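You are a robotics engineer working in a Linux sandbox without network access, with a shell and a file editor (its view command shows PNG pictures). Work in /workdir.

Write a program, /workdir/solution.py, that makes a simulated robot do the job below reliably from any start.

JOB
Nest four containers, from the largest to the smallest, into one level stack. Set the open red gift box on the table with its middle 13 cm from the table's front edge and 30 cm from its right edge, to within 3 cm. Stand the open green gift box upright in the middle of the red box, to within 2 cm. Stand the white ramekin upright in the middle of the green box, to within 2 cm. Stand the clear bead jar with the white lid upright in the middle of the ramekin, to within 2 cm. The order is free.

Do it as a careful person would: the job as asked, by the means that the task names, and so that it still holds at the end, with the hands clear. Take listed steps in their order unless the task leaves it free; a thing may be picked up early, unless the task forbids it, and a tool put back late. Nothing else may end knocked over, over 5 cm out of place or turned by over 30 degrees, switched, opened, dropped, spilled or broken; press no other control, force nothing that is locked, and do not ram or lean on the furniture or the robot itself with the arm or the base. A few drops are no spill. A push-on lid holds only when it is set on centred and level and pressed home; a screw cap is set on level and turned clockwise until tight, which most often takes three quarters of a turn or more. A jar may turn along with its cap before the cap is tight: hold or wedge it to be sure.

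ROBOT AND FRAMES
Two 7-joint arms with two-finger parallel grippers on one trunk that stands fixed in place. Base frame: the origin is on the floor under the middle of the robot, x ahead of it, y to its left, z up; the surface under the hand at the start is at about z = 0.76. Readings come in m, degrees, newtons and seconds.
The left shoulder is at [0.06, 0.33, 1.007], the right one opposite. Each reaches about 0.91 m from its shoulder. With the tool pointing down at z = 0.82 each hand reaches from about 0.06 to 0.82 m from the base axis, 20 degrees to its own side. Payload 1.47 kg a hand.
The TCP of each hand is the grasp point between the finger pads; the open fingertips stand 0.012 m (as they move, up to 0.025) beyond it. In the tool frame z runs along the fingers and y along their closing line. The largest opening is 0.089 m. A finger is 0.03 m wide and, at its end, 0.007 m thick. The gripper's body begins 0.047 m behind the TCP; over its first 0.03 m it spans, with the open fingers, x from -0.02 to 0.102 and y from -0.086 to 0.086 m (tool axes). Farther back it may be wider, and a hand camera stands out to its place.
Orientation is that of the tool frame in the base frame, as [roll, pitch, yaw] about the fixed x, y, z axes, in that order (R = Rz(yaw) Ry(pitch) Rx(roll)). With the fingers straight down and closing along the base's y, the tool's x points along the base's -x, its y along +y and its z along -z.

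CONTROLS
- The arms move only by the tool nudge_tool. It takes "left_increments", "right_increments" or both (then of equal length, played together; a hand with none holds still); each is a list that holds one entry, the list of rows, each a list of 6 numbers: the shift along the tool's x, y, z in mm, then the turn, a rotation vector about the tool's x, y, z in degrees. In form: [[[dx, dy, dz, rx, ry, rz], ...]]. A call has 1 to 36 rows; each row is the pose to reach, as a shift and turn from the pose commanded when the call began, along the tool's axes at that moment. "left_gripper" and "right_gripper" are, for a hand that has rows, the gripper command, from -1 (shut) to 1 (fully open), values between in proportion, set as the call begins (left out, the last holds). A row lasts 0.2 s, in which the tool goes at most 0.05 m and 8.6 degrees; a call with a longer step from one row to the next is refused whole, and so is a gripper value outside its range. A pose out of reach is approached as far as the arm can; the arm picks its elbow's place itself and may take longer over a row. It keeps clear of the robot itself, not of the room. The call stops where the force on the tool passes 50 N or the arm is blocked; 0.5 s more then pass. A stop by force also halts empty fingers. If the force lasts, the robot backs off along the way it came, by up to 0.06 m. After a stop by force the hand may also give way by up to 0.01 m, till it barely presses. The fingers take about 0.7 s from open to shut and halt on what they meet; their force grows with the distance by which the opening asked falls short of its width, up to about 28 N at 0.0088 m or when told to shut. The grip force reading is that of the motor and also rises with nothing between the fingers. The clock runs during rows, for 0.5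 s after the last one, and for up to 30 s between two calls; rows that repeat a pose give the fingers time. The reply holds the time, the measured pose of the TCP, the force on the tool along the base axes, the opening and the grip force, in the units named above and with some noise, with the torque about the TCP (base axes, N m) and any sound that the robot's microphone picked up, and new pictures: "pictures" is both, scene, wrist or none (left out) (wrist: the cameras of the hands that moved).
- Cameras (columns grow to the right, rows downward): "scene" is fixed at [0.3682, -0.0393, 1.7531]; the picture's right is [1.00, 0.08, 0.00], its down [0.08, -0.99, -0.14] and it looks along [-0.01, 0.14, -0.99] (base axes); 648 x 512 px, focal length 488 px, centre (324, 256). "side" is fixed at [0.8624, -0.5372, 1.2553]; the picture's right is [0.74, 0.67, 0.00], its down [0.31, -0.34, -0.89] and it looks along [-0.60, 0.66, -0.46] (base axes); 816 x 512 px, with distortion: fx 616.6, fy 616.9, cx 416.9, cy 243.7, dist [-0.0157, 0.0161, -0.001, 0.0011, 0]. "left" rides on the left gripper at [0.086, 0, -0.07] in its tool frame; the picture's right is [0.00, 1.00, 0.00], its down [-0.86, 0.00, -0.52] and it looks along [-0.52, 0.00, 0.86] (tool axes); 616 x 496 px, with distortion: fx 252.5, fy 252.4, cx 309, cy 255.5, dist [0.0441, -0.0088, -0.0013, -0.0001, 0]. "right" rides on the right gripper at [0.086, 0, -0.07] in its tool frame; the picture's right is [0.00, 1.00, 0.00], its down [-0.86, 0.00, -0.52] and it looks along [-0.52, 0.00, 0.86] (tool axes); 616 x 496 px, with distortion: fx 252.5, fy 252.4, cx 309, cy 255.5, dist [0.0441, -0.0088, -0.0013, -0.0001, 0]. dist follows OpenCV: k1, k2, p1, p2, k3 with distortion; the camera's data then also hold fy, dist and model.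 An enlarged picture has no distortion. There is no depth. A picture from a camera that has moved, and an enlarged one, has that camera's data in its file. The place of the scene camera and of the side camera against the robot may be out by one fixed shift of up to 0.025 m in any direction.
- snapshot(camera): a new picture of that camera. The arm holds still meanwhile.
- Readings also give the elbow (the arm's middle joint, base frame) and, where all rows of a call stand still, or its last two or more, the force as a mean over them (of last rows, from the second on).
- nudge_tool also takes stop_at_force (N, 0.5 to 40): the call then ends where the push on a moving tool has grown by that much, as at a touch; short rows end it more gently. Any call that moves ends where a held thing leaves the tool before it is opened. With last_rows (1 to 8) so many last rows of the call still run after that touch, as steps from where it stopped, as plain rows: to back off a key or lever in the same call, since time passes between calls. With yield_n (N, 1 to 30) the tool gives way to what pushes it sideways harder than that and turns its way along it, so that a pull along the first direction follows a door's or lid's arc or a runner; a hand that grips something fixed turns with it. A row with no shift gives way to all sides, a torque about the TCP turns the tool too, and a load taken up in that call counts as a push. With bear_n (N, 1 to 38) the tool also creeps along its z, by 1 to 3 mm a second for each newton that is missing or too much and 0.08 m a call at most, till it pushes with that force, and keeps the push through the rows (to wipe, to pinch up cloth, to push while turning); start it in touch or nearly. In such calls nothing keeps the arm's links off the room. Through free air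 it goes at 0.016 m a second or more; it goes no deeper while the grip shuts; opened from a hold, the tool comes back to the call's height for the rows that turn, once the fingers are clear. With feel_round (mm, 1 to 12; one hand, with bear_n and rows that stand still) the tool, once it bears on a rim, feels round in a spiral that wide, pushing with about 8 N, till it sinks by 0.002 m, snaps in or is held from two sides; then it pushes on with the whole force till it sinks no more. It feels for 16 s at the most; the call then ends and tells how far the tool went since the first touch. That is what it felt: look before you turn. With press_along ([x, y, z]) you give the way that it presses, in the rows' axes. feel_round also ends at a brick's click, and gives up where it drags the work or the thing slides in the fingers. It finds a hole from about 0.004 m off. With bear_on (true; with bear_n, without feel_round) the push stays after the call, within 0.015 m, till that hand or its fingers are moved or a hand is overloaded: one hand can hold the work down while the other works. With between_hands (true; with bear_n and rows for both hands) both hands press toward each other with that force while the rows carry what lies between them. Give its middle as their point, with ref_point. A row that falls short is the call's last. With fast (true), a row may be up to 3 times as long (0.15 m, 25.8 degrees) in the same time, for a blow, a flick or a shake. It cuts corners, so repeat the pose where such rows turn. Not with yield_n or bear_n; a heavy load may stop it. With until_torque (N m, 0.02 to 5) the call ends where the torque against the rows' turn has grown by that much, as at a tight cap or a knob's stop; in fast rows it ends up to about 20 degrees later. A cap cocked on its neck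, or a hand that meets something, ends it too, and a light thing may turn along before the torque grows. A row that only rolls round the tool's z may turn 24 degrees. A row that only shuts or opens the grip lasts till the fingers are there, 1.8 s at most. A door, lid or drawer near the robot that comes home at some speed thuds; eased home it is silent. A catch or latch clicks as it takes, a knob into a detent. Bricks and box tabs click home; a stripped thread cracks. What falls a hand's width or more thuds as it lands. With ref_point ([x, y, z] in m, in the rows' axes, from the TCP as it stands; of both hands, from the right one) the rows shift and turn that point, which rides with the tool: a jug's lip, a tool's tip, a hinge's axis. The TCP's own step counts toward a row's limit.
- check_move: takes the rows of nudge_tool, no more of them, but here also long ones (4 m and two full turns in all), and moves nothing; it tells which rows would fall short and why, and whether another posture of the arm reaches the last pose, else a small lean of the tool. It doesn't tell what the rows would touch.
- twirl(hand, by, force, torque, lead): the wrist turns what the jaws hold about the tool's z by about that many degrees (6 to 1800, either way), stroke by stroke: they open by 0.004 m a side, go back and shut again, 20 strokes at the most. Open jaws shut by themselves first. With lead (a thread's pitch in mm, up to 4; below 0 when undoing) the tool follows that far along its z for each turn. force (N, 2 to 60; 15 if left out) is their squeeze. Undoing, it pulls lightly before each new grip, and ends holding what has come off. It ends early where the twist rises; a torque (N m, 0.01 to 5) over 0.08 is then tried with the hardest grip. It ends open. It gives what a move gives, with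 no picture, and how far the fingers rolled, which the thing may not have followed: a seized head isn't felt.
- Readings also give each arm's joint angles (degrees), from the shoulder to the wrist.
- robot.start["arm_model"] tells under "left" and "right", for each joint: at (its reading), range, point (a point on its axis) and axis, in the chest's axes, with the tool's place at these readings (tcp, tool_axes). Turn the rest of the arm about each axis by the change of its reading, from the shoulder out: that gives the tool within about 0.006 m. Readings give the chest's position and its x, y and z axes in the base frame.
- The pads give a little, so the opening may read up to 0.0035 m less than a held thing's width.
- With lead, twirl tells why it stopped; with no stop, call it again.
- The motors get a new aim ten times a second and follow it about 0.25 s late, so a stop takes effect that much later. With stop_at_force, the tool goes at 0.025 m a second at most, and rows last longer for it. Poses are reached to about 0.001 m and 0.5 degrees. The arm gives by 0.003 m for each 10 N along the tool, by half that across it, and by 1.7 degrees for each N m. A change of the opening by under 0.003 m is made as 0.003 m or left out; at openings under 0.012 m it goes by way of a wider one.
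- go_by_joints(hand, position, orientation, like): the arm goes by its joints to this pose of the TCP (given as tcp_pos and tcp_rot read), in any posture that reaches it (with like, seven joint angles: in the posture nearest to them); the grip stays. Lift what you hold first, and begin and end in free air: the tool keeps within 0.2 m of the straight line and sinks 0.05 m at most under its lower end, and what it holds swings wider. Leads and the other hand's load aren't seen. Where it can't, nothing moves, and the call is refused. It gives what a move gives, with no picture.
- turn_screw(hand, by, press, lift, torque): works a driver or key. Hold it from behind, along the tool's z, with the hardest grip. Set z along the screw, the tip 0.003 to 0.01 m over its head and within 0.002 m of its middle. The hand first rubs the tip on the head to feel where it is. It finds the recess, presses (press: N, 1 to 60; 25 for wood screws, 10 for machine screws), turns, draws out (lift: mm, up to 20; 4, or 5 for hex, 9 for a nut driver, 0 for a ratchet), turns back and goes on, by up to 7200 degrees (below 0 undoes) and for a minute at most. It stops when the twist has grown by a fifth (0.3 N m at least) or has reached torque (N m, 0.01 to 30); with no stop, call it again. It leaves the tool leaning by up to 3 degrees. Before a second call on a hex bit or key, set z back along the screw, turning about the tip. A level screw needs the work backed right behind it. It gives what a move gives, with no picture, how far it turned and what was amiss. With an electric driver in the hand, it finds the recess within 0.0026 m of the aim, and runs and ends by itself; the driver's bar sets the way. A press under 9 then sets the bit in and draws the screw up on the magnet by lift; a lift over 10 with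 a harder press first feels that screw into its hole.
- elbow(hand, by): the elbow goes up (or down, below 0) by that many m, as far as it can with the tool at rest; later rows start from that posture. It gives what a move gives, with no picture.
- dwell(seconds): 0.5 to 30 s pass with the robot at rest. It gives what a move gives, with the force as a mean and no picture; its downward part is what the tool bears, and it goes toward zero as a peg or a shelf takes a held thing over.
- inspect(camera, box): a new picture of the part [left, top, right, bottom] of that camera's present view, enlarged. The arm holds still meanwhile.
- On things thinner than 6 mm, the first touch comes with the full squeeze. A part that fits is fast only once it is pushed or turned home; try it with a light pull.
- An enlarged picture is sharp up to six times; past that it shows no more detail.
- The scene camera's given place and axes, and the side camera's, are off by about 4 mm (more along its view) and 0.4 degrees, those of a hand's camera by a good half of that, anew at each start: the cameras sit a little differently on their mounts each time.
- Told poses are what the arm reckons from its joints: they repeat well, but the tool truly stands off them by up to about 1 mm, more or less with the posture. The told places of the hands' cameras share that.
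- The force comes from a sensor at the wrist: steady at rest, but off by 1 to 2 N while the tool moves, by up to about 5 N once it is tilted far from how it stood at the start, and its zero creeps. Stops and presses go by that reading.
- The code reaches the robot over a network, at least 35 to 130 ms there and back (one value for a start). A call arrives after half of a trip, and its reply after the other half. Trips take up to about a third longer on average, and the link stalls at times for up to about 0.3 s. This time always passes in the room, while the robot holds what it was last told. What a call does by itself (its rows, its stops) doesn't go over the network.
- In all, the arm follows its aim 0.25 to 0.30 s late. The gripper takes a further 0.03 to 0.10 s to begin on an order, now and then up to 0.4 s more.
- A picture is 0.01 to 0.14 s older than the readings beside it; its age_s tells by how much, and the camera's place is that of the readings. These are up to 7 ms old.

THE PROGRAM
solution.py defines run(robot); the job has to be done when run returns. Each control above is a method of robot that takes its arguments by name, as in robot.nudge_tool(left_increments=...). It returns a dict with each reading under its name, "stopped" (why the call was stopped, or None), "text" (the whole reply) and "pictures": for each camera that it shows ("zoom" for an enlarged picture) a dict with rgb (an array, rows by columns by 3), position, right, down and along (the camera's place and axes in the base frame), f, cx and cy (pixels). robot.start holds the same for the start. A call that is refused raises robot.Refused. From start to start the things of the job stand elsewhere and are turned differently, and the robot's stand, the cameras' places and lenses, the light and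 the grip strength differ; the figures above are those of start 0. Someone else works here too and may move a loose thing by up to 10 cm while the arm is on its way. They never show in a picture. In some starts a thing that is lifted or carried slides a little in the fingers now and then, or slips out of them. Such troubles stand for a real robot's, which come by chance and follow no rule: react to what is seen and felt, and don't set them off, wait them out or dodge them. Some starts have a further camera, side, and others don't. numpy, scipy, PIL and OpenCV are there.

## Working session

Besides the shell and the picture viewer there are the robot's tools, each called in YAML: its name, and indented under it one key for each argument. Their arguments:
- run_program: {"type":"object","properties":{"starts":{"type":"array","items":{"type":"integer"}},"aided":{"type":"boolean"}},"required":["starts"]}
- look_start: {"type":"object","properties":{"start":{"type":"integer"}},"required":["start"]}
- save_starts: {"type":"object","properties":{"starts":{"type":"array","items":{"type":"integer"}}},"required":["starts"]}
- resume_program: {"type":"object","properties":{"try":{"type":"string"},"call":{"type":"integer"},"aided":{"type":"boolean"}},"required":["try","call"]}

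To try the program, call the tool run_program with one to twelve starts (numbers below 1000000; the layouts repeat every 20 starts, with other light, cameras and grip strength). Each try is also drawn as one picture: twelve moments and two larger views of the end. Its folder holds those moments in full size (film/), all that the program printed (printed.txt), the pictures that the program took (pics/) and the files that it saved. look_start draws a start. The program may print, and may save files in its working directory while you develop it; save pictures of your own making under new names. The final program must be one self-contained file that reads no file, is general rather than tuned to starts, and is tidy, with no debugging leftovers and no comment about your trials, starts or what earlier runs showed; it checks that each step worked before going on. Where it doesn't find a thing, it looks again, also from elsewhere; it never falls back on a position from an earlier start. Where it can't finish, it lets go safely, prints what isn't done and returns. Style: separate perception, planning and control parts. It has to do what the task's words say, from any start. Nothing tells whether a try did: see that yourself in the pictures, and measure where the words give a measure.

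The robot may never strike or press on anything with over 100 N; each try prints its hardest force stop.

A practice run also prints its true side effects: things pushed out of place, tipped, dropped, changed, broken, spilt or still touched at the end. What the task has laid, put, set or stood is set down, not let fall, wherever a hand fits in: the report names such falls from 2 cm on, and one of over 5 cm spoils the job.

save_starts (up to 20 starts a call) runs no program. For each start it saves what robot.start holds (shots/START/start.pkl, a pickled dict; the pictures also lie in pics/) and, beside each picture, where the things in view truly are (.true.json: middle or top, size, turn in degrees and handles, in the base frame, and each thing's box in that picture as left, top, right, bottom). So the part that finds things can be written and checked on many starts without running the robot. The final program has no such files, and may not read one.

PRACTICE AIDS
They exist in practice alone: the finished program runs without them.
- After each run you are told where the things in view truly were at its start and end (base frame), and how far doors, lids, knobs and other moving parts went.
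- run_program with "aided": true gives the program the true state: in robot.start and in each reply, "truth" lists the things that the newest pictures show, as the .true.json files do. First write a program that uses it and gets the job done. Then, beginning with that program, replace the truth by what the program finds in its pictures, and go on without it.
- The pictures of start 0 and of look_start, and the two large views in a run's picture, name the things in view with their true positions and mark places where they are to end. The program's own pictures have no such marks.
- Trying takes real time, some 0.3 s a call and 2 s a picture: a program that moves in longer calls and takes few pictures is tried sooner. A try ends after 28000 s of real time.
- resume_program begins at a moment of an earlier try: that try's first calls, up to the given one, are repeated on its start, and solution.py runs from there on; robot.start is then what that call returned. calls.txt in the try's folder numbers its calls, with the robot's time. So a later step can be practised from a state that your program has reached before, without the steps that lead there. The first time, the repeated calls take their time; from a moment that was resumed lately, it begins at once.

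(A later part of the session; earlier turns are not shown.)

run_program:
  starts: [310,311,312,313,314,315,316,317,318,319]

```text
start 310: the program ran to its end; ended at 197 s after 109 calls; force stops 0; side effects: none; picture: runs/020_start310/film.png
truly, at the start (base frame, m): gift box middle [0.294, 0.158, 0.781], turned -63.0 degrees; table front strip top [0.335, 0.55, 0.76], turned -90.0 degrees; gift box middle [0.267, 0.366, 0.786], turned -90.0 degrees; gift box top [0.294, 0.158, 0.764], turned -63.0 degrees; ramekin middle [0.446, -0.235, 0.783], turned -115.0 degrees; green parcel top [0.267, 0.366, 0.764], turned -90.0 degrees; bead jar middle [0.55, 0.012, 0.8], turned 134.0 degrees; dish top [0.446, -0.235, 0.768], turned -115.0 degrees; bead jar lid middle [0.55, 0.012, 0.838], turned 134.0 degrees; steel tweezers middle [0.562, 0.232, 0.764], turned 177.0 degrees; tweezer leg middle [0.571, 0.237, 0.764], turned to -0.0 degrees (shut 0.0, open 5.0); gem picker pen middle [0.562, 0.29, 0.765], turned 83.0 degrees; embossing folder lid middle [0.589, -0.154, 0.798], turned to -0.0 degrees (shut 0.0, open 115.0); press bed middle [0.59, -0.155, 0.791], slid to 0.0 (shut 0.0, open 0.21); gold gem box lid middle [0.673, 0.175, 0.776], turned to -0.0 degrees (shut 0.0, open 150.0); gold gem box middle [0.675, 0.175, 0.768], turned -104.0 degrees
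truly, at the end (base frame, m): gift box middle [0.332, -0.052, 0.781], turned -90.0 degrees; table front strip top [0.335, 0.55, 0.76], turned -90.0 degrees; gift box middle [0.329, -0.052, 0.79], turned -91.0 degrees; gift box top [0.332, -0.052, 0.764], turned -90.0 degrees; ramekin middle [0.328, -0.049, 0.791], turned -129.0 degrees; green parcel top [0.329, -0.052, 0.768], turned -91.0 degrees; bead jar middle [0.329, -0.048, 0.816], turned 148.0 degrees; dish top [0.328, -0.049, 0.776], turned -129.0 degrees; gem picker pen middle [0.562, 0.29, 0.765], turned 83.0 degrees; cream card sheet middle [0.68, -0.55, 0.821], its own corners [[0.601, -0.449, 0.82], [0.611, -0.659, 0.82], [0.759, -0.651, 0.82], [0.748, -0.441, 0.82]], 100% lying open; craft mat middle [0.642, 0.55, 0.761], turned -90.0 degrees; craft glue bottle middle [0.671, 0.547, 0.774], turned -57.0 degrees; red gift tag middle [0.667, 0.465, 0.762], turned -88.0 degrees; gold glitter word middle [0.665, 0.465, 0.763], turned -88.0 degrees; green card offcut middle [0.61, -0.295, 0.76], turned -19.0 degrees; vellum backing middle [0.663, 0.466, 0.762], turned -88.0 degrees
truly, parts that move: tweezer leg turns from 0 (shut) to 5 (open) degrees: -0 at the start, -0 to -0 on the way, -0 at the end; embossing folder lid turns from 0 (shut) to 115 (open) degrees: -0 at the start, -0 to -0 on the way, -0 at the end; press bed slides from 0 (shut) to 210 (open) mm: 0 at the start, 0 to 0 on the way, 0 at the end; gold gem box lid turns from 0 (shut) to 150 (open) degrees: -0 at the start, -0 to -0 on the way, -0 at the end; silver gem box lid turns from 0 (shut) to 150 (open) degrees: -0 at the start, -0 to -0 on the way, -0 at the end; press crank turns from 0 (shut) to 360 (open) degrees: 0 at the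 start, 0 to 0 on the way, 0 at the end; press roller turns from 0 (shut) to 360 (open) degrees: 0 at the start, 0 to 0 on the way, 0 at the end; star punch lever turns from 0 (shut) to 21 (open) degrees: -0 at the start, -0 to -0 on the way, -0 at the end
Setback: the hand met something on its way to the ramekin.
All four containers are nested in their place.
time 197 cpu 18

start 311: the program ran to its end; ended at 181 s after 105 calls; force stops 0; side effects: none; picture: runs/020_start311/film.png
truly, at the start (base frame, m): gift box middle [0.394, 0.175, 0.781], turned 26.0 degrees; table front strip top [0.385, 0.55, 0.76], turned -90.0 degrees; gift box middle [0.401, 0.349, 0.786], turned -90.0 degrees; gift box top [0.394, 0.175, 0.764], turned 26.0 degrees; ramekin middle [0.431, -0.251, 0.783], turned 10.0 degrees; green parcel top [0.401, 0.349, 0.764], turned -90.0 degrees; bead jar middle [0.55, 0.022, 0.8], turned -127.0 degrees; dish top [0.431, -0.251, 0.768], turned 10.0 degrees; bead jar lid middle [0.55, 0.022, 0.838], turned -127.0 degrees; embossing folder lid middle [0.639, -0.154, 0.798], turned to -0.0 degrees (shut 0.0, open 115.0); press bed middle [0.64, -0.155, 0.791], slid to 0.0 (shut 0.0, open 0.21); steel tweezers middle [0.612, 0.232, 0.764], turned 177.0 degrees; tweezer leg middle [0.621, 0.237, 0.764], turned to -0.0 degrees (shut 0.0, open 5.0); gem picker pen middle [0.612, 0.29, 0.765], turned 83.0 degrees; green card offcut middle [0.66, -0.295, 0.76], turned -19.0 degrees; press crank middle [0.765, -0.253, 0.884], turned to 0.0 degrees (shut 0.0, open 360.0)
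truly, at the end (base frame, m): gift box middle [0.38, -0.049, 0.781], turned 0.0 degrees; table front strip top [0.385, 0.55, 0.76], turned -90.0 degrees; gift box middle [0.376, -0.048, 0.79], turned -90.0 degrees; gift box top [0.38, -0.049, 0.764], turned 0.0 degrees; ramekin middle [0.375, -0.052, 0.791], turned 10.0 degrees; green parcel top [0.376, -0.048, 0.768], turned -90.0 degrees; bead jar middle [0.374, -0.052, 0.816], turned -127.0 degrees; dish top [0.375, -0.052, 0.776], turned 10.0 degrees; gem picker pen middle [0.612, 0.29, 0.765], turned 83.0 degrees
truly, parts that move: embossing folder lid turns from 0 (shut) to 115 (open) degrees: -0 at the start, -0 to -0 on the way, -0 at the end; press bed slides from 0 (shut) to 210 (open) mm: 0 at the start, 0 to 0 on the way, 0 at the end; tweezer leg turns from 0 (shut) to 5 (open) degrees: -0 at the start, -0 to -0 on the way, -0 at the end; press crank turns from 0 (shut) to 360 (open) degrees: 0 at the start, 0 to 0 on the way, 0 at the end; gold gem box lid turns from 0 (shut) to 150 (open) degrees: -0 at the start, -0 to -0 on the way, -0 at the end; press roller turns from 0 (shut) to 360 (open) degrees: 0 at the start, 0 to 0 on the way, 0 at the end; star punch lever turns from 0 (shut) to 21 (open) degrees: -0 at the start, -0 to -0 on the way, -0 at the end
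Setback: the red box is no longer where it was.
All four containers are nested in their place.
time 181 cpu 20

start 312: the program ran to its end; ended at 190 s after 99 calls; force stops 0; side effects: none; picture: runs/020_start312/film.png
truly, at the start (base frame, m): gift box middle [0.369, 0.101, 0.781], turned 14.0 degrees; table front strip top [0.335, 0.5, 0.76], turned -90.0 degrees; gift box middle [0.385, 0.278, 0.786], turned -90.0 degrees; gift box top [0.369, 0.101, 0.764], turned 14.0 degrees; ramekin middle [0.295, -0.266, 0.783], turned 74.0 degrees; green parcel top [0.385, 0.278, 0.764], turned -90.0 degrees; bead jar middle [0.581, 0.08, 0.8], turned 180.0 degrees; dish top [0.295, -0.266, 0.768], turned 74.0 degrees; embossing folder lid middle [0.589, -0.204, 0.798], turned to -0.0 degrees (shut 0.0, open 115.0); press bed middle [0.59, -0.205, 0.791], slid to 0.0 (shut 0.0, open 0.21); bead jar lid middle [0.581, 0.08, 0.838], turned 180.0 degrees; press crank middle [0.715, -0.303, 0.884], turned to 0.0 degrees (shut 0.0, open 360.0); press roller middle [0.715, -0.205, 0.817], turned to 0.0 degrees (shut 0.0, open 360.0); steel tweezers middle [0.562, 0.182, 0.764], turned 177.0 degrees; tweezer leg middle [0.571, 0.187, 0.764], turned to -0.0 degrees (shut 0.0, open 5.0); gem picker pen middle [0.562, 0.24, 0.765], turned 83.0 degrees
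truly, at the end (base frame, m): gift box middle [0.331, -0.098, 0.781], turned -1.0 degrees; table front strip top [0.335, 0.5, 0.76], turned -90.0 degrees; gift box middle [0.328, -0.098, 0.79], turned -91.0 degrees; gift box top [0.331, -0.098, 0.764], turned -1.0 degrees; ramekin middle [0.327, -0.102, 0.791], turned 103.0 degrees; green parcel top [0.328, -0.098, 0.768], turned -91.0 degrees; bead jar middle [0.327, -0.103, 0.816], turned 180.0 degrees; dish top [0.327, -0.102, 0.776], turned 103.0 degrees; green card offcut middle [0.61, -0.345, 0.76], turned -19.0 degrees; craft mat middle [0.642, 0.5, 0.761], turned -90.0 degrees; craft glue bottle middle [0.671, 0.497, 0.774], turned -57.0 degrees; bead jar lid middle [0.327, -0.103, 0.854], turned 180.0 degrees; cream card sheet middle [0.68, -0.6, 0.821], its own corners [[0.601, -0.499, 0.82], [0.611, -0.709, 0.82], [0.759, -0.701, 0.82], [0.748, -0.491, 0.82]], 100% lying open; rainbow gift tag middle [0.656, 0.542, 0.763], turned -83.0 degrees; gem picker pen middle [0.562, 0.24, 0.765], turned 83.0 degrees; red gift tag middle [0.667, 0.415, 0.762], turned -88.0 degrees
truly, parts that move: embossing folder lid turns from 0 (shut) to 115 (open) degrees: -0 at the start, -0 to -0 on the way, -0 at the end; press bed slides from 0 (shut) to 210 (open) mm: 0 at the start, 0 to 0 on the way, 0 at the end; press crank turns from 0 (shut) to 360 (open) degrees: 0 at the start, 0 to 0 on the way, 0 at the end; press roller turns from 0 (shut) to 360 (open) degrees: 0 at the start, 0 to 0 on the way, 0 at the end; tweezer leg turns from 0 (shut) to 5 (open) degrees: -0 at the start, -0 to -0 on the way, -0 at the end; gold gem box lid turns from 0 (shut) to 150 (open) degrees: -0 at the start, -0 to -0 on the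 way, -0 at the end; hole punch lever turns from 0 (shut) to 21 (open) degrees: -0 at the start, -0 to -0 on the way, -0 at the end; silver gem box lid turns from 0 (shut) to 150 (open) degrees: -0 at the start, -0 to -0 on the way, -0 at the end
All four containers are nested in their place.
time 190 cpu 25

start 313: the program ran to its end; ended at 173 s after 98 calls; force stops 0; side effects: none; picture: runs/020_start313/film.png
truly, at the start (base frame, m): gift box middle [0.33, 0.12, 0.781], turned -90.0 degrees; table front strip top [0.335, 0.5, 0.76], turned -90.0 degrees; gift box middle [0.336, 0.321, 0.786], turned -90.0 degrees; gift box top [0.33, 0.12, 0.764], turned -90.0 degrees; ramekin middle [0.28, -0.251, 0.783], turned -145.0 degrees; green parcel top [0.336, 0.321, 0.764], turned -90.0 degrees; bead jar middle [0.634, 0.049, 0.8], turned -123.0 degrees; dish top [0.28, -0.251, 0.768], turned -145.0 degrees; embossing folder lid middle [0.589, -0.204, 0.798], turned to -0.0 degrees (shut 0.0, open 115.0); press bed middle [0.59, -0.205, 0.791], slid to 0.0 (shut 0.0, open 0.21); bead jar lid middle [0.634, 0.049, 0.838], turned -123.0 degrees; press crank middle [0.715, -0.303, 0.884], turned to 0.0 degrees (shut 0.0, open 360.0); steel tweezers middle [0.562, 0.182, 0.764], turned 177.0 degrees; tweezer leg middle [0.571, 0.187, 0.764], turned to -0.0 degrees (shut 0.0, open 5.0); gem picker pen middle [0.562, 0.24, 0.765], turned 83.0 degrees; green card offcut middle [0.61, -0.345, 0.76], turned -19.0 degrees
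truly, at the end (base frame, m): gift box middle [0.332, -0.097, 0.781], turned -90.0 degrees; table front strip top [0.335, 0.5, 0.76], turned -90.0 degrees; gift box middle [0.329, -0.097, 0.79], turned -90.0 degrees; gift box top [0.332, -0.097, 0.764], turned -90.0 degrees; ramekin middle [0.328, -0.1, 0.791], turned -100.0 degrees; green parcel top [0.329, -0.097, 0.768], turned -90.0 degrees; bead jar middle [0.328, -0.101, 0.816], turned -138.0 degrees; dish top [0.328, -0.1, 0.776], turned -100.0 degrees; craft mat middle [0.642, 0.5, 0.761], turned -90.0 degrees; green card offcut middle [0.61, -0.345, 0.76], turned -19.0 degrees; bead jar lid middle [0.328, -0.101, 0.854], turned -138.0 degrees; cream card sheet middle [0.68, -0.6, 0.821], its own corners [[0.601, -0.499, 0.82], [0.611, -0.709, 0.82], [0.759, -0.701, 0.82], [0.748, -0.491, 0.82]], 100% lying open; gem picker pen middle [0.562, 0.24, 0.765], turned 83.0 degrees; red gift tag middle [0.667, 0.415, 0.762], turned -88.0 degrees; press crank middle [0.715, -0.303, 0.884], turned to 0.0 degrees (shut 0.0, open 360.0); embossing folder lid middle [0.589, -0.204, 0.798], turned to -0.0 degrees (shut 0.0, open 115.0)
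truly, parts that move: embossing folder lid turns from 0 (shut) to 115 (open) degrees: -0 at the start, -0 to -0 on the way, -0 at the end; press bed slides from 0 (shut) to 210 (open) mm: 0 at the start, 0 to 0 on the way, 0 at the end; press crank turns from 0 (shut) to 360 (open) degrees: 0 at the start, 0 to 0 on the way, 0 at the end; tweezer leg turns from 0 (shut) to 5 (open) degrees: -0 at the start, -0 to -0 on the way, -0 at the end; gold gem box lid turns from 0 (shut) to 150 (open) degrees: -0 at the start, -0 to -0 on the way, -0 at the end; press roller turns from 0 (shut) to 360 (open) degrees: 0 at the start, 0 to 0 on the way, 0 at the end; hole punch lever turns from 0 (shut) to 21 (open) degrees: -0 at the start, -0 to -0 on the way, -0 at the end; star punch lever turns from 0 (shut) to 21 (open) degrees: -0 at the start, -0 to -0 on the way, -0 at the end
All four containers are nested in their place.
time 173 cpu 18

start 314: the program ran to its end; ended at 165 s after 94 calls; force stops 0; side effects: none; picture: runs/020_start314/film.png
truly, at the start (base frame, m): gift box middle [0.406, 0.178, 0.781], turned 27.0 degrees; table front strip top [0.435, 0.55, 0.76], turned -90.0 degrees; gift box middle [0.397, 0.38, 0.786], turned -90.0 degrees; gift box top [0.406, 0.178, 0.764], turned 27.0 degrees; ramekin middle [0.482, -0.236, 0.783], turned 77.0 degrees; green parcel top [0.397, 0.38, 0.764], turned -90.0 degrees; bead jar middle [0.721, -0.013, 0.8], turned 138.0 degrees; dish top [0.482, -0.236, 0.768], turned 77.0 degrees; steel tweezers middle [0.662, 0.232, 0.764], turned 177.0 degrees; tweezer leg middle [0.671, 0.237, 0.764], turned to -0.0 degrees (shut 0.0, open 5.0); gem picker pen middle [0.662, 0.29, 0.765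], turned 83.0 degrees; embossing folder lid middle [0.689, -0.154, 0.798], turned to -0.0 degrees (shut 0.0, open 115.0); press bed middle [0.69, -0.155, 0.791], slid to 0.0 (shut 0.0, open 0.21); bead jar lid middle [0.721, -0.013, 0.838], turned 138.0 degrees; gold gem box lid middle [0.773, 0.175, 0.776], turned to -0.0 degrees (shut 0.0, open 150.0); press crank middle [0.815, -0.253, 0.884], turned to 0.0 degrees (shut 0.0, open 360.0)
truly, at the end (base frame, m): gift box middle [0.429, -0.053, 0.781], turned 0.0 degrees; table front strip top [0.435, 0.55, 0.76], turned -90.0 degrees; gift box middle [0.426, -0.053, 0.79], turned -90.0 degrees; gift box top [0.429, -0.053, 0.764], turned 0.0 degrees; ramekin middle [0.425, -0.057, 0.791], turned 77.0 degrees; green parcel top [0.426, -0.053, 0.768], turned -90.0 degrees; bead jar middle [0.426, -0.057, 0.816], turned 139.0 degrees; dish top [0.425, -0.057, 0.776], turned 77.0 degrees
truly, parts that move: tweezer leg turns from 0 (shut) to 5 (open) degrees: -0 at the start, -0 to -0 on the way, -0 at the end; embossing folder lid turns from 0 (shut) to 115 (open) degrees: -0 at the start, -0 to -0 on the way, -0 at the end; press bed slides from 0 (shut) to 210 (open) mm: 0 at the start, 0 to 0 on the way, 0 at the end; gold gem box lid turns from 0 (shut) to 150 (open) degrees: -0 at the start, -0 to -0 on the way, -0 at the end; press crank turns from 0 (shut) to 360 (open) degrees: 0 at the start, 0 to 0 on the way, 0 at the end; press roller turns from 0 (shut) to 360 (open) degrees: 0 at the start, 0 to 0 on the way, 0 at the end; star punch lever turns from 0 (shut) to 21 (open) degrees: -0 at the start, -0 to -0 on the way, -0 at the end; hole punch lever turns from 0 (shut) to 21 (open) degrees: -0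 at the start, -0 to -0 on the way, -0 at the end
All four containers are nested in their place.
time 165 cpu 18

start 315: the program ran to its end; ended at 169 s after 95 calls; force stops 0; side effects: none; picture: runs/020_start315/film.png
truly, at the start (base frame, m): gift box middle [0.33, 0.12, 0.781], turned -90.0 degrees; table front strip top [0.335, 0.5, 0.76], turned -90.0 degrees; gift box middle [0.289, 0.28, 0.786], turned -90.0 degrees; gift box top [0.33, 0.12, 0.764], turned -90.0 degrees; ramekin middle [0.378, -0.271, 0.783], turned 105.0 degrees; green parcel top [0.289, 0.28, 0.764], turned -90.0 degrees; bead jar middle [0.626, -0.036, 0.8], turned -68.0 degrees; dish top [0.378, -0.271, 0.768], turned 105.0 degrees; embossing folder lid middle [0.589, -0.204, 0.798], turned to -0.0 degrees (shut 0.0, open 115.0); press bed middle [0.59, -0.205, 0.791], slid to 0.0 (shut 0.0, open 0.21); press crank middle [0.715, -0.303, 0.884], turned to 0.0 degrees (shut 0.0, open 360.0); bead jar lid middle [0.626, -0.036, 0.838], turned -68.0 degrees; steel tweezers middle [0.562, 0.182, 0.764], turned 177.0 degrees; tweezer leg middle [0.571, 0.187, 0.764], turned to -0.0 degrees (shut 0.0, open 5.0); green card offcut middle [0.61, -0.345, 0.76], turned -19.0 degrees; gem picker pen middle [0.562, 0.24, 0.765], turned 83.0 degrees
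truly, at the end (base frame, m): gift box middle [0.332, -0.099, 0.781], turned -90.0 degrees; table front strip top [0.335, 0.5, 0.76], turned -90.0 degrees; gift box middle [0.329, -0.099, 0.79], turned -90.0 degrees; gift box top [0.332, -0.099, 0.764], turned -90.0 degrees; ramekin middle [0.328, -0.095, 0.791], turned 106.0 degrees; green parcel top [0.329, -0.099, 0.768], turned -90.0 degrees; bead jar middle [0.328, -0.095, 0.816], turned -68.0 degrees; dish top [0.328, -0.095, 0.776], turned 106.0 degrees; green card offcut middle [0.61, -0.345, 0.76], turned -19.0 degrees; craft mat middle [0.642, 0.5, 0.761], turned -90.0 degrees; craft glue bottle middle [0.671, 0.497, 0.774], turned -57.0 degrees; cream card sheet middle [0.68, -0.6, 0.821], its own corners [[0.601, -0.499, 0.82], [0.611, -0.709, 0.82], [0.759, -0.701, 0.82], [0.748, -0.491, 0.82]], 100% lying open; bead jar lid middle [0.328, -0.095, 0.854], turned -68.0 degrees; gem picker pen middle [0.562, 0.24, 0.765], turned 83.0 degrees; red gift tag middle [0.667, 0.415, 0.762], turned -88.0 degrees; gold glitter word middle [0.665, 0.415, 0.763], turned -88.0 degrees
truly, parts that move: embossing folder lid turns from 0 (shut) to 115 (open) degrees: -0 at the start, -0 to -0 on the way, -0 at the end; press bed slides from 0 (shut) to 210 (open) mm: 0 at the start, 0 to 0 on the way, 0 at the end; press crank turns from 0 (shut) to 360 (open) degrees: 0 at the start, 0 to 0 on the way, 0 at the end; tweezer leg turns from 0 (shut) to 5 (open) degrees: -0 at the start, -0 to -0 on the way, -0 at the end; gold gem box lid turns from 0 (shut) to 150 (open) degrees: -0 at the start, -0 to -0 on the way, -0 at the end; silver gem box lid turns from 0 (shut) to 150 (open) degrees: -0 at the start, -0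 to -0 on the way, -0 at the end; press roller turns from 0 (shut) to 360 (open) degrees: 0 at the start, 0 to 0 on the way, 0 at the end; star punch lever turns from 0 (shut) to 21 (open) degrees: -0 at the start, -0 to -0 on the way, -0 at the end
All four containers are nested in their place.
time 169 cpu 17

start 316: the program ran to its end; ended at 175 s after 98 calls; force stops 0; side effects: none; picture: runs/020_start316/film.png
truly, at the start (base frame, m): gift box middle [0.38, 0.12, 0.781], turned -90.0 degrees; table front strip top [0.385, 0.5, 0.76], turned -90.0 degrees; gift box middle [0.419, 0.291, 0.786], turned -90.0 degrees; gift box top [0.38, 0.12, 0.764], turned -90.0 degrees; ramekin middle [0.324, -0.248, 0.783], turned -148.0 degrees; green parcel top [0.419, 0.291, 0.764], turned -90.0 degrees; bead jar middle [0.657, 0.047, 0.8], turned -117.0 degrees; dish top [0.324, -0.248, 0.768], turned -148.0 degrees; embossing folder lid middle [0.639, -0.204, 0.798], turned to -0.0 degrees (shut 0.0, open 115.0); press bed middle [0.64, -0.205, 0.791], slid to 0.0 (shut 0.0, open 0.21); bead jar lid middle [0.657, 0.047, 0.838], turned -117.0 degrees; green card offcut middle [0.66, -0.345, 0.76], turned -19.0 degrees; press crank middle [0.765, -0.303, 0.884], turned to 0.0 degrees (shut 0.0, open 360.0); steel tweezers middle [0.612, 0.182, 0.764], turned 177.0 degrees; tweezer leg middle [0.621, 0.187, 0.764], turned to -0.0 degrees (shut 0.0, open 5.0); gem picker pen middle [0.612, 0.24, 0.765], turned 83.0 degrees
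truly, at the end (base frame, m): gift box middle [0.38, -0.1, 0.781], turned -90.0 degrees; table front strip top [0.385, 0.5, 0.76], turned -90.0 degrees; gift box middle [0.384, -0.1, 0.79], turned -90.0 degrees; gift box top [0.38, -0.1, 0.764], turned -90.0 degrees; ramekin middle [0.383, -0.097, 0.791], turned -163.0 degrees; green parcel top [0.384, -0.1, 0.768], turned -90.0 degrees; bead jar middle [0.381, -0.097, 0.816], turned -132.0 degrees; dish top [0.383, -0.097, 0.776], turned -163.0 degrees; bead jar lid middle [0.381, -0.097, 0.854], turned -132.0 degrees
truly, parts that move: embossing folder lid turns from 0 (shut) to 115 (open) degrees: -0 at the start, -0 to -0 on the way, -0 at the end; press bed slides from 0 (shut) to 210 (open) mm: 0 at the start, 0 to 0 on the way, 0 at the end; press crank turns from 0 (shut) to 360 (open) degrees: 0 at the start, 0 to 0 on the way, 0 at the end; tweezer leg turns from 0 (shut) to 5 (open) degrees: -0 at the start, -0 to -0 on the way, -0 at the end; gold gem box lid turns from 0 (shut) to 150 (open) degrees: -0 at the start, -0 to -0 on the way, -0 at the end; press roller turns from 0 (shut) to 360 (open) degrees: 0 at the start, 0 to 0 on the way, 0 at the end; hole punch lever turns from 0 (shut) to 21 (open) degrees: -0 at the start, -0 to -0 on the way, -0 at the end; silver gem box lid turns from 0 (shut) to 150 (open) degrees: -0 at the start, -0 to -0 on the way, -0 at the end
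All four containers are nested in their place.
time 175 cpu 18

start 317: the program ran to its end; ended at 168 s after 95 calls; force stops 0; side effects: none; picture: runs/020_start317/film.png
truly, at the start (base frame, m): gift box middle [0.342, 0.101, 0.781], turned 114.0 degrees; table front strip top [0.335, 0.5, 0.76], turned -90.0 degrees; gift box middle [0.369, 0.329, 0.786], turned -90.0 degrees; gift box top [0.342, 0.101, 0.764], turned 114.0 degrees; ramekin middle [0.313, -0.289, 0.783], turned 149.0 degrees; green parcel top [0.369, 0.329, 0.764], turned -90.0 degrees; bead jar middle [0.548, -0.054, 0.8], turned 73.0 degrees; dish top [0.313, -0.289, 0.768], turned 149.0 degrees; bead jar lid middle [0.548, -0.054, 0.838], turned 73.0 degrees; steel tweezers middle [0.562, 0.182, 0.764], turned 177.0 degrees; tweezer leg middle [0.571, 0.187, 0.764], turned to -0.0 degrees (shut 0.0, open 5.0); gem picker pen middle [0.562, 0.24, 0.765], turned 83.0 degrees; embossing folder lid middle [0.589, -0.204, 0.798], turned to -0.0 degrees (shut 0.0, open 115.0); press bed middle [0.59, -0.205, 0.791], slid to 0.0 (shut 0.0, open 0.21); gold gem box lid middle [0.673, 0.125, 0.776], turned to -0.0 degrees (shut 0.0, open 150.0); gold gem box middle [0.675, 0.125, 0.768], turned -104.0 degrees
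truly, at the end (base frame, m): gift box middle [0.332, -0.1, 0.781], turned 90.0 degrees; table front strip top [0.335, 0.5, 0.76], turned -90.0 degrees; gift box middle [0.328, -0.101, 0.79], turned -90.0 degrees; gift box top [0.332, -0.1, 0.764], turned 90.0 degrees; ramekin middle [0.329, -0.104, 0.791], turned 167.0 degrees; green parcel top [0.328, -0.101, 0.768], turned -90.0 degrees; bead jar middle [0.329, -0.103, 0.816], turned 59.0 degrees; dish top [0.329, -0.104, 0.776], turned 167.0 degrees; green card offcut middle [0.61, -0.345, 0.76], turned -19.0 degrees; craft mat middle [0.642, 0.5, 0.761], turned -90.0 degrees; bead jar lid middle [0.329, -0.103, 0.854], turned 59.0 degrees; craft glue bottle middle [0.671, 0.497, 0.774], turned -57.0 degrees; cream card sheet middle [0.68, -0.6, 0.821], its own corners [[0.601, -0.499, 0.82], [0.611, -0.709, 0.82], [0.759, -0.701, 0.82], [0.748, -0.491, 0.82]], 100% lying open; rainbow gift tag middle [0.656, 0.542, 0.763], turned -83.0 degrees; gem picker pen middle [0.562, 0.24, 0.765], turned 83.0 degrees; red gift tag middle [0.667, 0.415, 0.762], turned -88.0 degrees
truly, parts that move: tweezer leg turns from 0 (shut) to 5 (open) degrees: -0 at the start, -0 to -0 on the way, -0 at the end; embossing folder lid turns from 0 (shut) to 115 (open) degrees: -0 at the start, -0 to -0 on the way, -0 at the end; press bed slides from 0 (shut) to 210 (open) mm: 0 at the start, 0 to 0 on the way, 0 at the end; gold gem box lid turns from 0 (shut) to 150 (open) degrees: -0 at the start, -0 to -0 on the way, -0 at the end; silver gem box lid turns from 0 (shut) to 150 (open) degrees: -0 at the start, -0 to -0 on the way, -0 at the end; press crank turns from 0 (shut) to 360 (open) degrees: 0 at the start, 0 to 0 on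 the way, 0 at the end; press roller turns from 0 (shut) to 360 (open) degrees: 0 at the start, 0 to 0 on the way, 0 at the end; star punch lever turns from 0 (shut) to 21 (open) degrees: -0 at the start, -0 to -0 on the way, -0 at the end
All four containers are nested in their place.
time 168 cpu 22

start 318: the program ran to its end; ended at 162 s after 96 calls; force stops 0; side effects: none; picture: runs/020_start318/film.png
truly, at the start (base frame, m): gift box middle [0.368, 0.07, 0.781], turned -100.0 degrees; table front strip top [0.385, 0.45, 0.76], turned -90.0 degrees; gift box middle [0.411, 0.241, 0.786], turned -90.0 degrees; gift box top [0.368, 0.07, 0.764], turned -100.0 degrees; ramekin middle [0.426, -0.306, 0.783], turned -27.0 degrees; green parcel top [0.411, 0.241, 0.764], turned -90.0 degrees; bead jar middle [0.53, -0.04, 0.8], turned 129.0 degrees; dish top [0.426, -0.306, 0.768], turned -27.0 degrees; bead jar lid middle [0.53, -0.04, 0.838], turned 129.0 degrees; steel tweezers middle [0.612, 0.132, 0.764], turned 177.0 degrees; tweezer leg middle [0.621, 0.137, 0.764], turned to -0.0 degrees (shut 0.0, open 5.0); gem picker pen middle [0.612, 0.19, 0.765], turned 83.0 degrees; gold gem box lid middle [0.723, 0.075, 0.776], turned to -0.0 degrees (shut 0.0, open 150.0); gold gem middle [0.718, 0.093, 0.765], turned -79.0 degrees; gold gem middle [0.717, 0.085, 0.763], turned -90.0 degrees; gold gem middle [0.718, 0.093, 0.763], turned -62.0 degrees
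truly, at the end (base frame, m): gift box middle [0.384, -0.163, 0.781], turned -96.0 degrees; table front strip top [0.385, 0.45, 0.76], turned -90.0 degrees; gift box middle [0.38, -0.163, 0.79], turned -96.0 degrees; gift box top [0.384, -0.163, 0.764], turned -96.0 degrees; ramekin middle [0.381, -0.159, 0.791], turned -34.0 degrees; green parcel top [0.38, -0.163, 0.768], turned -96.0 degrees; bead jar middle [0.381, -0.159, 0.816], turned 123.0 degrees; dish top [0.381, -0.159, 0.776], turned -34.0 degrees; bead jar lid middle [0.381, -0.159, 0.854], turned 123.0 degrees; green card offcut middle [0.66, -0.395, 0.76], turned -19.0 degrees
truly, parts that move: tweezer leg turns from 0 (shut) to 5 (open) degrees: -0 at the start, -0 to -0 on the way, -0 at the end; gold gem box lid turns from 0 (shut) to 150 (open) degrees: -0 at the start, -0 to -0 on the way, -0 at the end; embossing folder lid turns from 0 (shut) to 115 (open) degrees: -0 at the start, -0 to -0 on the way, -0 at the end; press bed slides from 0 (shut) to 210 (open) mm: 0 at the start, 0 to 0 on the way, 0 at the end; press roller turns from 0 (shut) to 360 (open) degrees: 0 at the start, 0 to 0 on the way, 0 at the end; press crank turns from 0 (shut) to 360 (open) degrees: 0 at the start, 0 to 0 on the way, 0 at the end
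All four containers are nested in their place.
time 162 cpu 19

start 319: the program ran to its end; ended at 168 s after 96 calls; force stops 0; side effects: none; picture: runs/020_start319/film.png
truly, at the start (base frame, m): gift box middle [0.376, 0.08, 0.781], turned 45.0 degrees; table front strip top [0.385, 0.45, 0.76], turned -90.0 degrees; gift box middle [0.398, 0.277, 0.786], turned -90.0 degrees; gift box top [0.376, 0.08, 0.764], turned 45.0 degrees; ramekin middle [0.405, -0.316, 0.783], turned -105.0 degrees; green parcel top [0.398, 0.277, 0.764], turned -90.0 degrees; bead jar middle [0.626, -0.066, 0.8], turned -177.0 degrees; dish top [0.405, -0.316, 0.768], turned -105.0 degrees; embossing folder lid middle [0.639, -0.254, 0.798], turned to -0.0 degrees (shut 0.0, open 115.0); press bed middle [0.64, -0.255, 0.791], slid to 0.0 (shut 0.0, open 0.21); press crank middle [0.765, -0.353, 0.884], turned to 0.0 degrees (shut 0.0, open 360.0); green card offcut middle [0.66, -0.395, 0.76], turned -19.0 degrees; bead jar lid middle [0.626, -0.066, 0.838], turned -177.0 degrees; press roller middle [0.765, -0.255, 0.817], turned to 0.0 degrees (shut 0.0, open 360.0); steel tweezers middle [0.612, 0.132, 0.764], turned 177.0 degrees; tweezer leg middle [0.621, 0.137, 0.764], turned to -0.0 degrees (shut 0.0, open 5.0)
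truly, at the end (base frame, m): gift box middle [0.381, -0.148, 0.781], turned 89.0 degrees; table front strip top [0.385, 0.45, 0.76], turned -90.0 degrees; gift box middle [0.376, -0.147, 0.79], turned -91.0 degrees; gift box top [0.381, -0.148, 0.764], turned 89.0 degrees; ramekin middle [0.375, -0.143, 0.791], turned -106.0 degrees; green parcel top [0.376, -0.147, 0.768], turned -91.0 degrees; bead jar middle [0.374, -0.141, 0.816], turned -178.0 degrees; dish top [0.375, -0.143, 0.776], turned -106.0 degrees; bead jar lid middle [0.374, -0.141, 0.854], turned -178.0 degrees; green card offcut middle [0.66, -0.395, 0.76], turned -19.0 degrees
truly, parts that move: embossing folder lid turns from 0 (shut) to 115 (open) degrees: -0 at the start, -0 to -0 on the way, -0 at the end; press bed slides from 0 (shut) to 210 (open) mm: 0 at the start, 0 to 0 on the way, 0 at the end; press crank turns from 0 (shut) to 360 (open) degrees: 0 at the start, 0 to 0 on the way, 0 at the end; press roller turns from 0 (shut) to 360 (open) degrees: 0 at the start, 0 to 0 on the way, 0 at the end; tweezer leg turns from 0 (shut) to 5 (open) degrees: -0 at the start, -0 to -0 on the way, -0 at the end; gold gem box lid turns from 0 (shut) to 150 (open) degrees: -0 at the start, -0 to -0 on the way, -0 at the end; star punch lever turns from 0 (shut) to 21 (open) degrees: -0 at the start, -0 to -0 on the way, -0 at the end; hole punch lever turns from 0 (shut) to 21 (open) degrees: -0 at the start, -0 to -0 on the way, -0 at the end
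All four containers are nested in their place.
time 168 cpu 18
```

```bash
cd /workdir && python dev/summ.py 020; echo; grep -v '^      fit' runs/020_start318/debug.txt | cut -c1-170 | sed -n 16,38p; echo; grep -v '^      fit' runs/020_start310/debug.txt | cut -c1-170 | grep -n -A32 'PLAN ramekin' | head -44
```

```text
020_start310 stops 5 t:red0.79 t:gre0.74 | red:33 gre:38/38/38 ram:44/44/46 bea:68/68/67 | green l c1.96 h90 l0; the hand met something on its way to the ramekin; bead l c0.27 h0 l0
020_start311 stops 4 t:gre0.78 t:ram0.79 | red:35 gre:38/37/38 ram:44/44/44 bea:68/68/68 | the red box is no longer where it was; bead l c0.13 h0 l0
020_start312 stops 4  | red:33 gre:39/60/60 ram:44/44 bea:68/69/68 | bead l c0.29 h0 l0
020_start313 stops 4  | red:34 gre:38/38/38 ram:43/43 bea:68/68/68 | bead l c0.32 h0 l0
020_start314 stops 4  | red:34 gre:38/38/38 ram:44/44 bea:62/62/62 | bead r c0.36 h-15 l24
020_start315 stops 4  | red:34 gre:39/39/39 ram:43/44 bea:68/68/68 | bead r c0.00 h-0 l0
020_start316 stops 4  | red:34 gre:39/39/39 ram:44/44 bea:66/65/66 | bead l c0.40 h-30 l12
020_start317 stops 4  | red:48 gre:39/39/39 ram:44/43 bea:67/67/68 | bead r c0.08 h-0 l0
020_start318 stops 4 t:gre0.78 | red:34 gre:38/38/39 ram:44/44 bea:67/67/66 | bead r c0.05 h0 l0
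020_start319 stops 4 t:red0.74 | red:36 gre:38/38/38 ram:44/44 bea:68/68/68 | bead r c0.02 h0 l0

   seek red box: [0.3668, 0.0701, 0.7602] yaw 80.0 tilt 0.0 
check every row is in reach
PLAN red box left cost 0.64 heading -10 lean 0 goal [0.3821, -0.163, 0.76] yaw -6.3 tilt 0.0
t30 left n3 g-0.64 -> [0.3787, 0.1382, 0.9799] [-179.7, 0.1, 170.1] w0.0156 F[0.1, 0.0, 0.1] j18 
t31 left n1 g -> [0.3788, 0.1366, 0.9399] [179.9, -0.4, 170.0] w0.0156 F[0.4, 0.0, 0.0] j18 
t35 left n18 g -> [0.3789, 0.1387, 0.8507] [179.7, 0.2, 170.1] w0.0156 F[-0.1, -0.2, 0.2] j18 
picture 16 {'camera': 'left'}
   track red box: [0.3669, 0.0697, 0.7602] yaw 79.9 tilt 0.1 
t38 left n13 g -> [0.3788, 0.1372, 0.7939] [-179.8, -0.1, 169.6] w0.0156 F[0.2, 0.0, 0.3] j18 
picture 18 {'camera': 'left'}
   track red box: [0.3673, 0.0695, 0.76] yaw 79.9 tilt 0.0 
t40 left n4 g-1.0 -> [0.3788, 0.1372, 0.7939] [-179.9, -0.1, 169.6] w0.0028 F[0.5, 0.0, 0.1] j18 
t41 left n3 g -> [0.3794, 0.1368, 0.8149] [-179.9, 0.0, 169.6] w0.0028 F[0.2, 0.2, -0.7] j18 
picture 21 {'camera': 'left'}
   held_pose red box: [0.3672, 0.0694, 0.7807] yaw 79.5 tilt 0.2  hold [ -0.2 -68.4  34.3]
t46 left n18 g -> [0.3894, -0.0946, 0.8134] [-179.8, -0.1, 173.6] w0.0028 F[0.2, 0.0, -0.4] j34 
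t48 left n7 g -> [0.39, -0.095, 0.7937] [-179.8, 0.0, 174.1] w0.0028 F[0.3, 0.0, 0.3] j35 stopped in row 6 (left hand): the force on the tool changed by as much as w
t49 left n4 g-0.64 -> [0.39, -0.0951, 0.7937] [-179.8, 0.0, 174.1] w0.016 F[0.3, 0.0, 0.3] j35 
t51 left n8 g -> [0.39, -0.0929, 0.9809] [-179.8, 0.0, 174.1] w0.016 F[0.4, -0.2, 0.1] j31 
t55 left n16 g1.0 -> [0.3383, 0.4795, 1.0481] [-179.8, -0.1, -151.8] w0.0888 F[0.1, 0.0, 0.2] j1 
t58 right n10 g1.0 -> [0.4016, -0.1619, 0.9796] [-180.0, 0.1, -179.7] w0.0888 F[0.2, 0.0, 0.0] j40 
picture 28 {'camera': 'right'}
   seek red box: [0.3838, -0.1622, 0.7606] yaw 84.4 tilt 0.1 

77:PLAN ramekin right cost 0.08 heading 0 lean 3 goal [0.3319, -0.0511, 0.76] yaw -0.2 tilt 0.0
78-t108 right n3 g-0.46 -> [0.4463, -0.2841, 0.9801] [176.9, 0.0, -179.9] w0.0241 F[0.1, 0.1, 0.3] j36 
79-t109 right n2 g -> [0.4462, -0.2829, 0.9393] [177.0, -0.1, -179.8] w0.0241 F[0.1, 0.3, -0.1] j36 
80-t114 right n18 g -> [0.4463, -0.2775, 0.8553] [177.0, -0.1, 179.7] w0.0241 F[0.3, 0.3, 0.2] j37 
81-picture 58 {'camera': 'right'}
82-   track ramekin: [0.4461, -0.2355, 0.7599] yaw 0.0 tilt 0.0 
83-t117 right n12 g -> [0.44, -0.2826, 0.7932] [179.3, -1.3, 179.9] w0.0235 F[0.2, -1.4, 1.9] j-8 stopped in row 12 (right hand): the force on the tool changed by as much as
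84-picture 60 {'camera': 'right'}
85-   track ramekin: [0.4445, -0.2377, 0.7593] yaw 0.1 tilt 0.0 
86-SETBACK the hand met something on its way to the ramekin
87-t120 right n8 g -> [0.443, -0.283, 0.98] [179.5, -1.2, -180.0] w0.0241 F[-0.2, 0.7, 0.3] j-1 
88-t121 right n3 g1.0 -> [0.4671, -0.2358, 0.9794] [179.9, -0.1, 179.8] w0.0884 F[-0.1, 0.0, 0.1] j1 
89-picture 63 {'camera': 'right'}
90-   seek ramekin: [0.4449, -0.2382, 0.76] yaw 0.0 tilt 0.0 
91-check every row is in reach
92:PLAN ramekin right cost 0.17 heading 15 lean 3 goal [0.3319, -0.0511, 0.76] yaw -0.2 tilt 0.0
93-t123 right n4 g-0.46 -> [0.4577, -0.2861, 0.9801] [177.1, 0.1, -164.8] w0.0235 F[0.0, 0.4, 0.2] j64 
94-t124 right n2 g -> [0.4568, -0.284, 0.9399] [177.1, 0.0, -164.9] w0.0235 F[0.2, 0.3, 0.4] j72 
95-t128 right n18 g -> [0.4566, -0.2793, 0.8546] [177.1, 0.0, -165.3] w0.0235 F[0.2, 0.3, 0.2] j92 
96-picture 68 {'camera': 'right'}
97-   track ramekin: [0.4445, -0.2382, 0.7599] yaw 0.0 tilt 0.0 
98-t132 right n12 g -> [0.4548, -0.2763, 0.8015] [176.6, 0.0, -164.9] w0.0235 F[0.1, 0.2, 0.2] j104 
99-picture 70 {'camera': 'right'}
100-   track ramekin: [0.4443, -0.2378, 0.7596] yaw -0.0 tilt 0.0 
101-t134 right n4 g-1.0 -> [0.4548, -0.2764, 0.8016] [176.7, 0.0, -164.9] w0.0082 F[-0.4, -0.1, 0.2] j104 
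102-t135 right n3 g -> [0.4548, -0.2764, 0.8213] [176.9, 0.0, -164.8] w0.0082 F[0.2, 0.2, -1.9] j99 
103-picture 73 {'camera': 'right'}
104-   held_pose ramekin: [0.444, -0.2385, 0.7793] yaw 0.1 tilt 0.7  hold [ 0.5 37.1 44.1]
105-t137 right n5 g -> [0.4132, -0.2368, 0.835] [176.8, 0.2, -167.8] w0.0082 F[0.3, -0.1, -1.9] j90 
106-picture 75 {'camera': 'right'}
107-   held_pose ramekin: [0.4042, -0.1979, 0.7931] yaw -2.9 tilt 0.6  hold [ 0.7 37.5 44.1]
108-t140 right n14 g -> [0.3295, -0.0882, 0.8786] [176.2, -0.1, 179.7] w0.0082 F[0.3, 0.2, -1.9] j93 
109-picture 77 {'camera': 'right'}
110-   held_pose ramekin: [0.3281, -0.0477, 0.8347] yaw -15.4 tilt 0.6  hold [ 1.6 37.5 46.5]
111-   track green box: [0.328, -0.0523, 0.764] yaw 89.6 tilt 0.0 
112-   track red box: [0.3318, -0.0518, 0.76] yaw -0.3 tilt 0.0 
113-t142 right n1 g -> [0.3285, -0.0886, 0.8715] [175.9, 0.5, 179.3] w0.0082 F[0.0, 0.6, -2.0] j92 
114-t145 right n15 g -> [0.3283, -0.089, 0.8106] [176.0, 0.5, 179.7] w0.0082 F[0.0, 0.4, -2.0] j101 stopped in row 14 (right hand): the force on the tool changed by as much a
115-t147 right n4 g-0.66 -> [0.3284, -0.0889, 0.8107] [176.0, 0.5, 179.7] w0.0156 F[0.1, 0.5, 0.1] j101 
116-t149 right n7 g -> [0.3275, -0.1007, 0.9797] [176.0, 0.6, 179.7] w0.0153 F[0.2, 0.3, 0.0] j88 
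117-t151 right n3 g1.0 -> [0.3471, -0.0476, 0.9802] [-179.7, -0.1, -180.0] w0.0887 F[0.3, 0.4, 0.2] j95 
118-picture 83 {'camera': 'right'}
119-   seek ramekin: [0.3288, -0.0489, 0.768] yaw -15.4 tilt 0.0 
120-   track green box: [0.3277, -0.0526, 0.764] yaw 89.6 tilt 0.0 
```

```bash
cd /workdir/dev && cat > t27.py <<'EOF'
import pickle,sys,numpy as np
L=pickle.load(open(f'/workdir/runs/{sys.argv[1]}/log.pkl','rb'))
for i,(n,kw,r) in enumerate(L):
    if n in('nudge_tool','go_by_joints'):
        h=kw.get('hand') or ('left' if 'left_increments' in kw else 'right')
        if h==sys.argv[2]: print(i,n[:2],f"{r['time']:.0f}",r[h+'_tcp_pos'],r[h+'_joint angles'],r[h+'_elbow'])
    if n=='nudge_tool' and len(sys.argv)>3 and i==int(sys.argv[3]): print(r['text'])
print(L[0][2]['arm_model'][sys.argv[2]])
EOF
python t27.py 020_start310 right 59
```

```text
1 nu 4 [0.3376, -0.4795, 1.0502] [23.9, -43.4, -36.6, 131.3, -24.1, 86.1, -154.6] [-0.083, -0.4279, 1.2492]
5 nu 10 [0.3398, -0.2597, 1.0791] [40.6, -39.4, -17.8, 130.6, -11.3, 87.7, -152.8] [-0.041, -0.438, 1.2651]
8 nu 25 [0.3378, -0.4802, 1.0498] [24.2, -43.3, -36.8, 131.3, -24.4, 86.2, -154.1] [-0.083, -0.4288, 1.2489]
26 nu 61 [0.3508, -0.0508, 0.9805] [51.7, -13.2, -7.3, 128.5, -1.7, 64.6, -134.6] [0.0549, -0.3469, 1.304]
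28 nu 64 [0.339, -0.4805, 1.05] [24.1, -43.2, -36.9, 131.2, -24.2, 85.9, -154.7] [-0.0819, -0.4281, 1.2491]
50 nu 104 [0.3479, -0.051, 0.9796] [51.4, -13.7, -6.8, 129.2, -1.7, 64.3, -134.3] [0.053, -0.3492, 1.3043]
52 nu 107 [0.4676, -0.2373, 0.9805] [39.2, -11.4, -24.6, 125.7, -5.4, 64.7, -162.8] [0.065, -0.354, 1.304]
55 nu 108 [0.4463, -0.2841, 0.9801] [36.0, -18.5, -28.0, 131.5, -6.1, 64.6, -168.4] [0.0352, -0.3791, 1.2998]
56 nu 109 [0.4462, -0.2829, 0.9393] [36.1, -15.7, -29.0, 136.1, -5.4, 57.6, -169.3] [0.046, -0.371, 1.301]
57 nu 114 [0.4463, -0.2775, 0.8553] [37.2, -6.0, -30.8, 143.1, -0.2, 41.9, -173.0] [0.0869, -0.3431, 1.303]
59 nu 117 [0.44, -0.2826, 0.7932] [-7.6, 3.7, 14.2, 145.7, -0.1, 31.9, -173.2] [0.1311, -0.3271, 1.296]
time: 117.3
left_tcp_pos: [0.3389, 0.4789, 1.0502]
left_tcp_rot: [179.9, 0.1, -151.6]
left_wrist_force: [0.2, -0.1, -0.3]
left_wrist_torque: [0.01, 0.03, 0.0]
left_width: 0.0887
left_grip_force: 0.0
left_joint angles: [16.5, -39.8, -32.1, 131.7, -20.1, 83.9, -158.7]
left_elbow: [-0.079, 0.4, 1.2599]
right_tcp_pos: [0.44, -0.2826, 0.7932]
right_tcp_rot: [179.3, -1.3, 179.9]
right_wrist_force: [0.2, -1.4, 1.9]
right_wrist_torque: [0.02, 0.04, -0.01]
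right_width: 0.0235
right_grip_force: 0.0
right_joint angles: [-7.6, 3.7, 14.2, 145.7, -0.1, 31.9, -173.2]
right_elbow: [0.1311, -0.3271, 1.296]
right joints allow a turn about the tool's z of: [350.0, 0.0]
chest position: [0.0002, -0.0001, 1.007]
chest axes: [[1.0, 0.0, 0.0], [0.0, 1.0, 0.0], [0.0, 0.0, 1.0]]
stopped in row 12 (right hand): the force on the tool changed by as much as was asked; the commanded pose now lies on the row's line, as far along as the tool got
61 nu 120 [0.443, -0.283, 0.98] [-1.4, -15.7, 7.3, 130.7, 2.8, 66.1, -175.5] [0.0307, -0.323, 1.3032]
62 nu 121 [0.4671, -0.2358, 0.9794] [1.1, -10.4, 11.2, 125.8, 2.4, 64.5, -168.8] [0.0581, -0.3202, 1.304]
65 nu 123 [0.4577, -0.2861, 0.9801] [63.6, -23.2, -52.3, 128.3, -16.7, 67.3, -175.0] [0.0591, -0.4259, 1.2891]
66 nu 124 [0.4568, -0.284, 0.9399] [71.5, -24.5, -61.0, 132.7, -21.1, 61.6, -171.8] [0.0721, -0.4381, 1.284]
67 nu 128 [0.4566, -0.2793, 0.8546] [91.9, -29.4, -84.2, 138.5, -35.0, 50.8, -162.0] [0.1169, -0.4669, 1.2651]
69 nu 132 [0.4548, -0.2763, 0.8015] [104.5, -29.4, -100.1, 140.5, -40.1, 42.1, -159.8] [0.148, -0.464, 1.258]
71 nu 134 [0.4548, -0.2764, 0.8016] [104.4, -29.3, -100.0, 140.6, -40.1, 42.0, -159.7] [0.148, -0.464, 1.258]
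72 nu 135 [0.4548, -0.2764, 0.8213] [99.4, -28.9, -93.6, 140.2, -37.9, 45.1, -160.8] [0.1348, -0.4639, 1.2621]
74 nu 137 [0.4132, -0.2368, 0.835] [89.6, -28.6, -78.0, 147.0, -36.1, 45.2, -151.9] [0.1099, -0.4611, 1.2691]
76 nu 140 [0.3295, -0.0882, 0.8786] [93.0, -23.9, -52.5, 148.1, -22.1, 46.6, -121.9] [0.1059, -0.4169, 1.2881]
78 nu 142 [0.3285, -0.0886, 0.8715] [92.5, -23.4, -52.5, 149.4, -22.8, 44.4, -121.1] [0.105, -0.4149, 1.2889]
79 nu 145 [0.3283, -0.089, 0.8106] [101.0, -10.6, -62.6, 153.2, -13.6, 29.5, -129.4] [0.112, -0.3511, 1.2989]
80 nu 147 [0.3284, -0.0889, 0.8107] [101.0, -10.7, -62.6, 153.2, -13.6, 29.5, -129.4] [0.112, -0.3511, 1.2989]
81 nu 149 [0.3275, -0.1007, 0.9797] [87.7, -35.7, -41.4, 139.4, -22.5, 66.8, -119.7] [0.0891, -0.4701, 1.2679]
82 nu 151 [0.3471, -0.0476, 0.9802] [95.3, -19.4, -45.9, 128.0, -15.1, 66.7, -122.7] [0.1032, -0.3891, 1.2959]
84 nu 154 [0.3367, -0.4804, 1.0483] [52.3, -63.9, -46.5, 128.9, -41.7, 101.5, -134.7] [-0.0609, -0.5491, 1.1681]
85 go 156 [0.3372, -0.4793, 1.0498] [15.8, -39.9, -31.7, 131.9, -19.9, 83.9, -159.2] [-0.08, -0.3981, 1.2599]
107 nu 194 [0.349, -0.0487, 0.9802] [43.2, -13.3, 1.0, 128.8, 0.1, 64.2, -135.9] [0.0479, -0.3401, 1.3038]
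109 nu 197 [0.3379, -0.4794, 1.0505] [16.6, -39.9, -32.1, 131.6, -20.3, 84.1, -158.6] [-0.08, -0.401, 1.2599]
{'at': [47.61, -19.38, -10.99, 119.05, -3.68, 80.03, -142.12], 'range': [[-175.0, 175.0], [-116.0, 118.0], [-175.0, 175.0], [-3.0, 181.0], [-175.0, 175.0], [-95.0, 178.0], [-175.0, 175.0]], 'point': [[0.06, -0.33, 0.0], [0.06, -0.33, 0.0], [-0.0055, -0.4018, 0.2764], [0.0346, -0.3726, 0.2935], [0.3145, -0.1613, 0.3103], [0.3145, -0.1613, 0.3103], [0.3745, -0.1146, 0.2133]], 'axis': [[0.0, 0.0, 1.0], [-0.7386, 0.6742, 0.0], [-0.2237, -0.2451, 0.9434], [-0.6039, 0.7946, 0.0632], [0.7774, 0.6046, -0.1733], [-0.6139, 0.7894, 0.0], [-0.0002, -0.0002, -1.0]], 'slides': [False, False, False, False, False, False, False], 'tcp': [0.3745, -0.1146, 0.0635], 'tool_axes': [[-1.0, 0.0002, 0.0002], [0.0002, 1.0, -0.0002], [-0.0002, -0.0002, -1.0]]}
```

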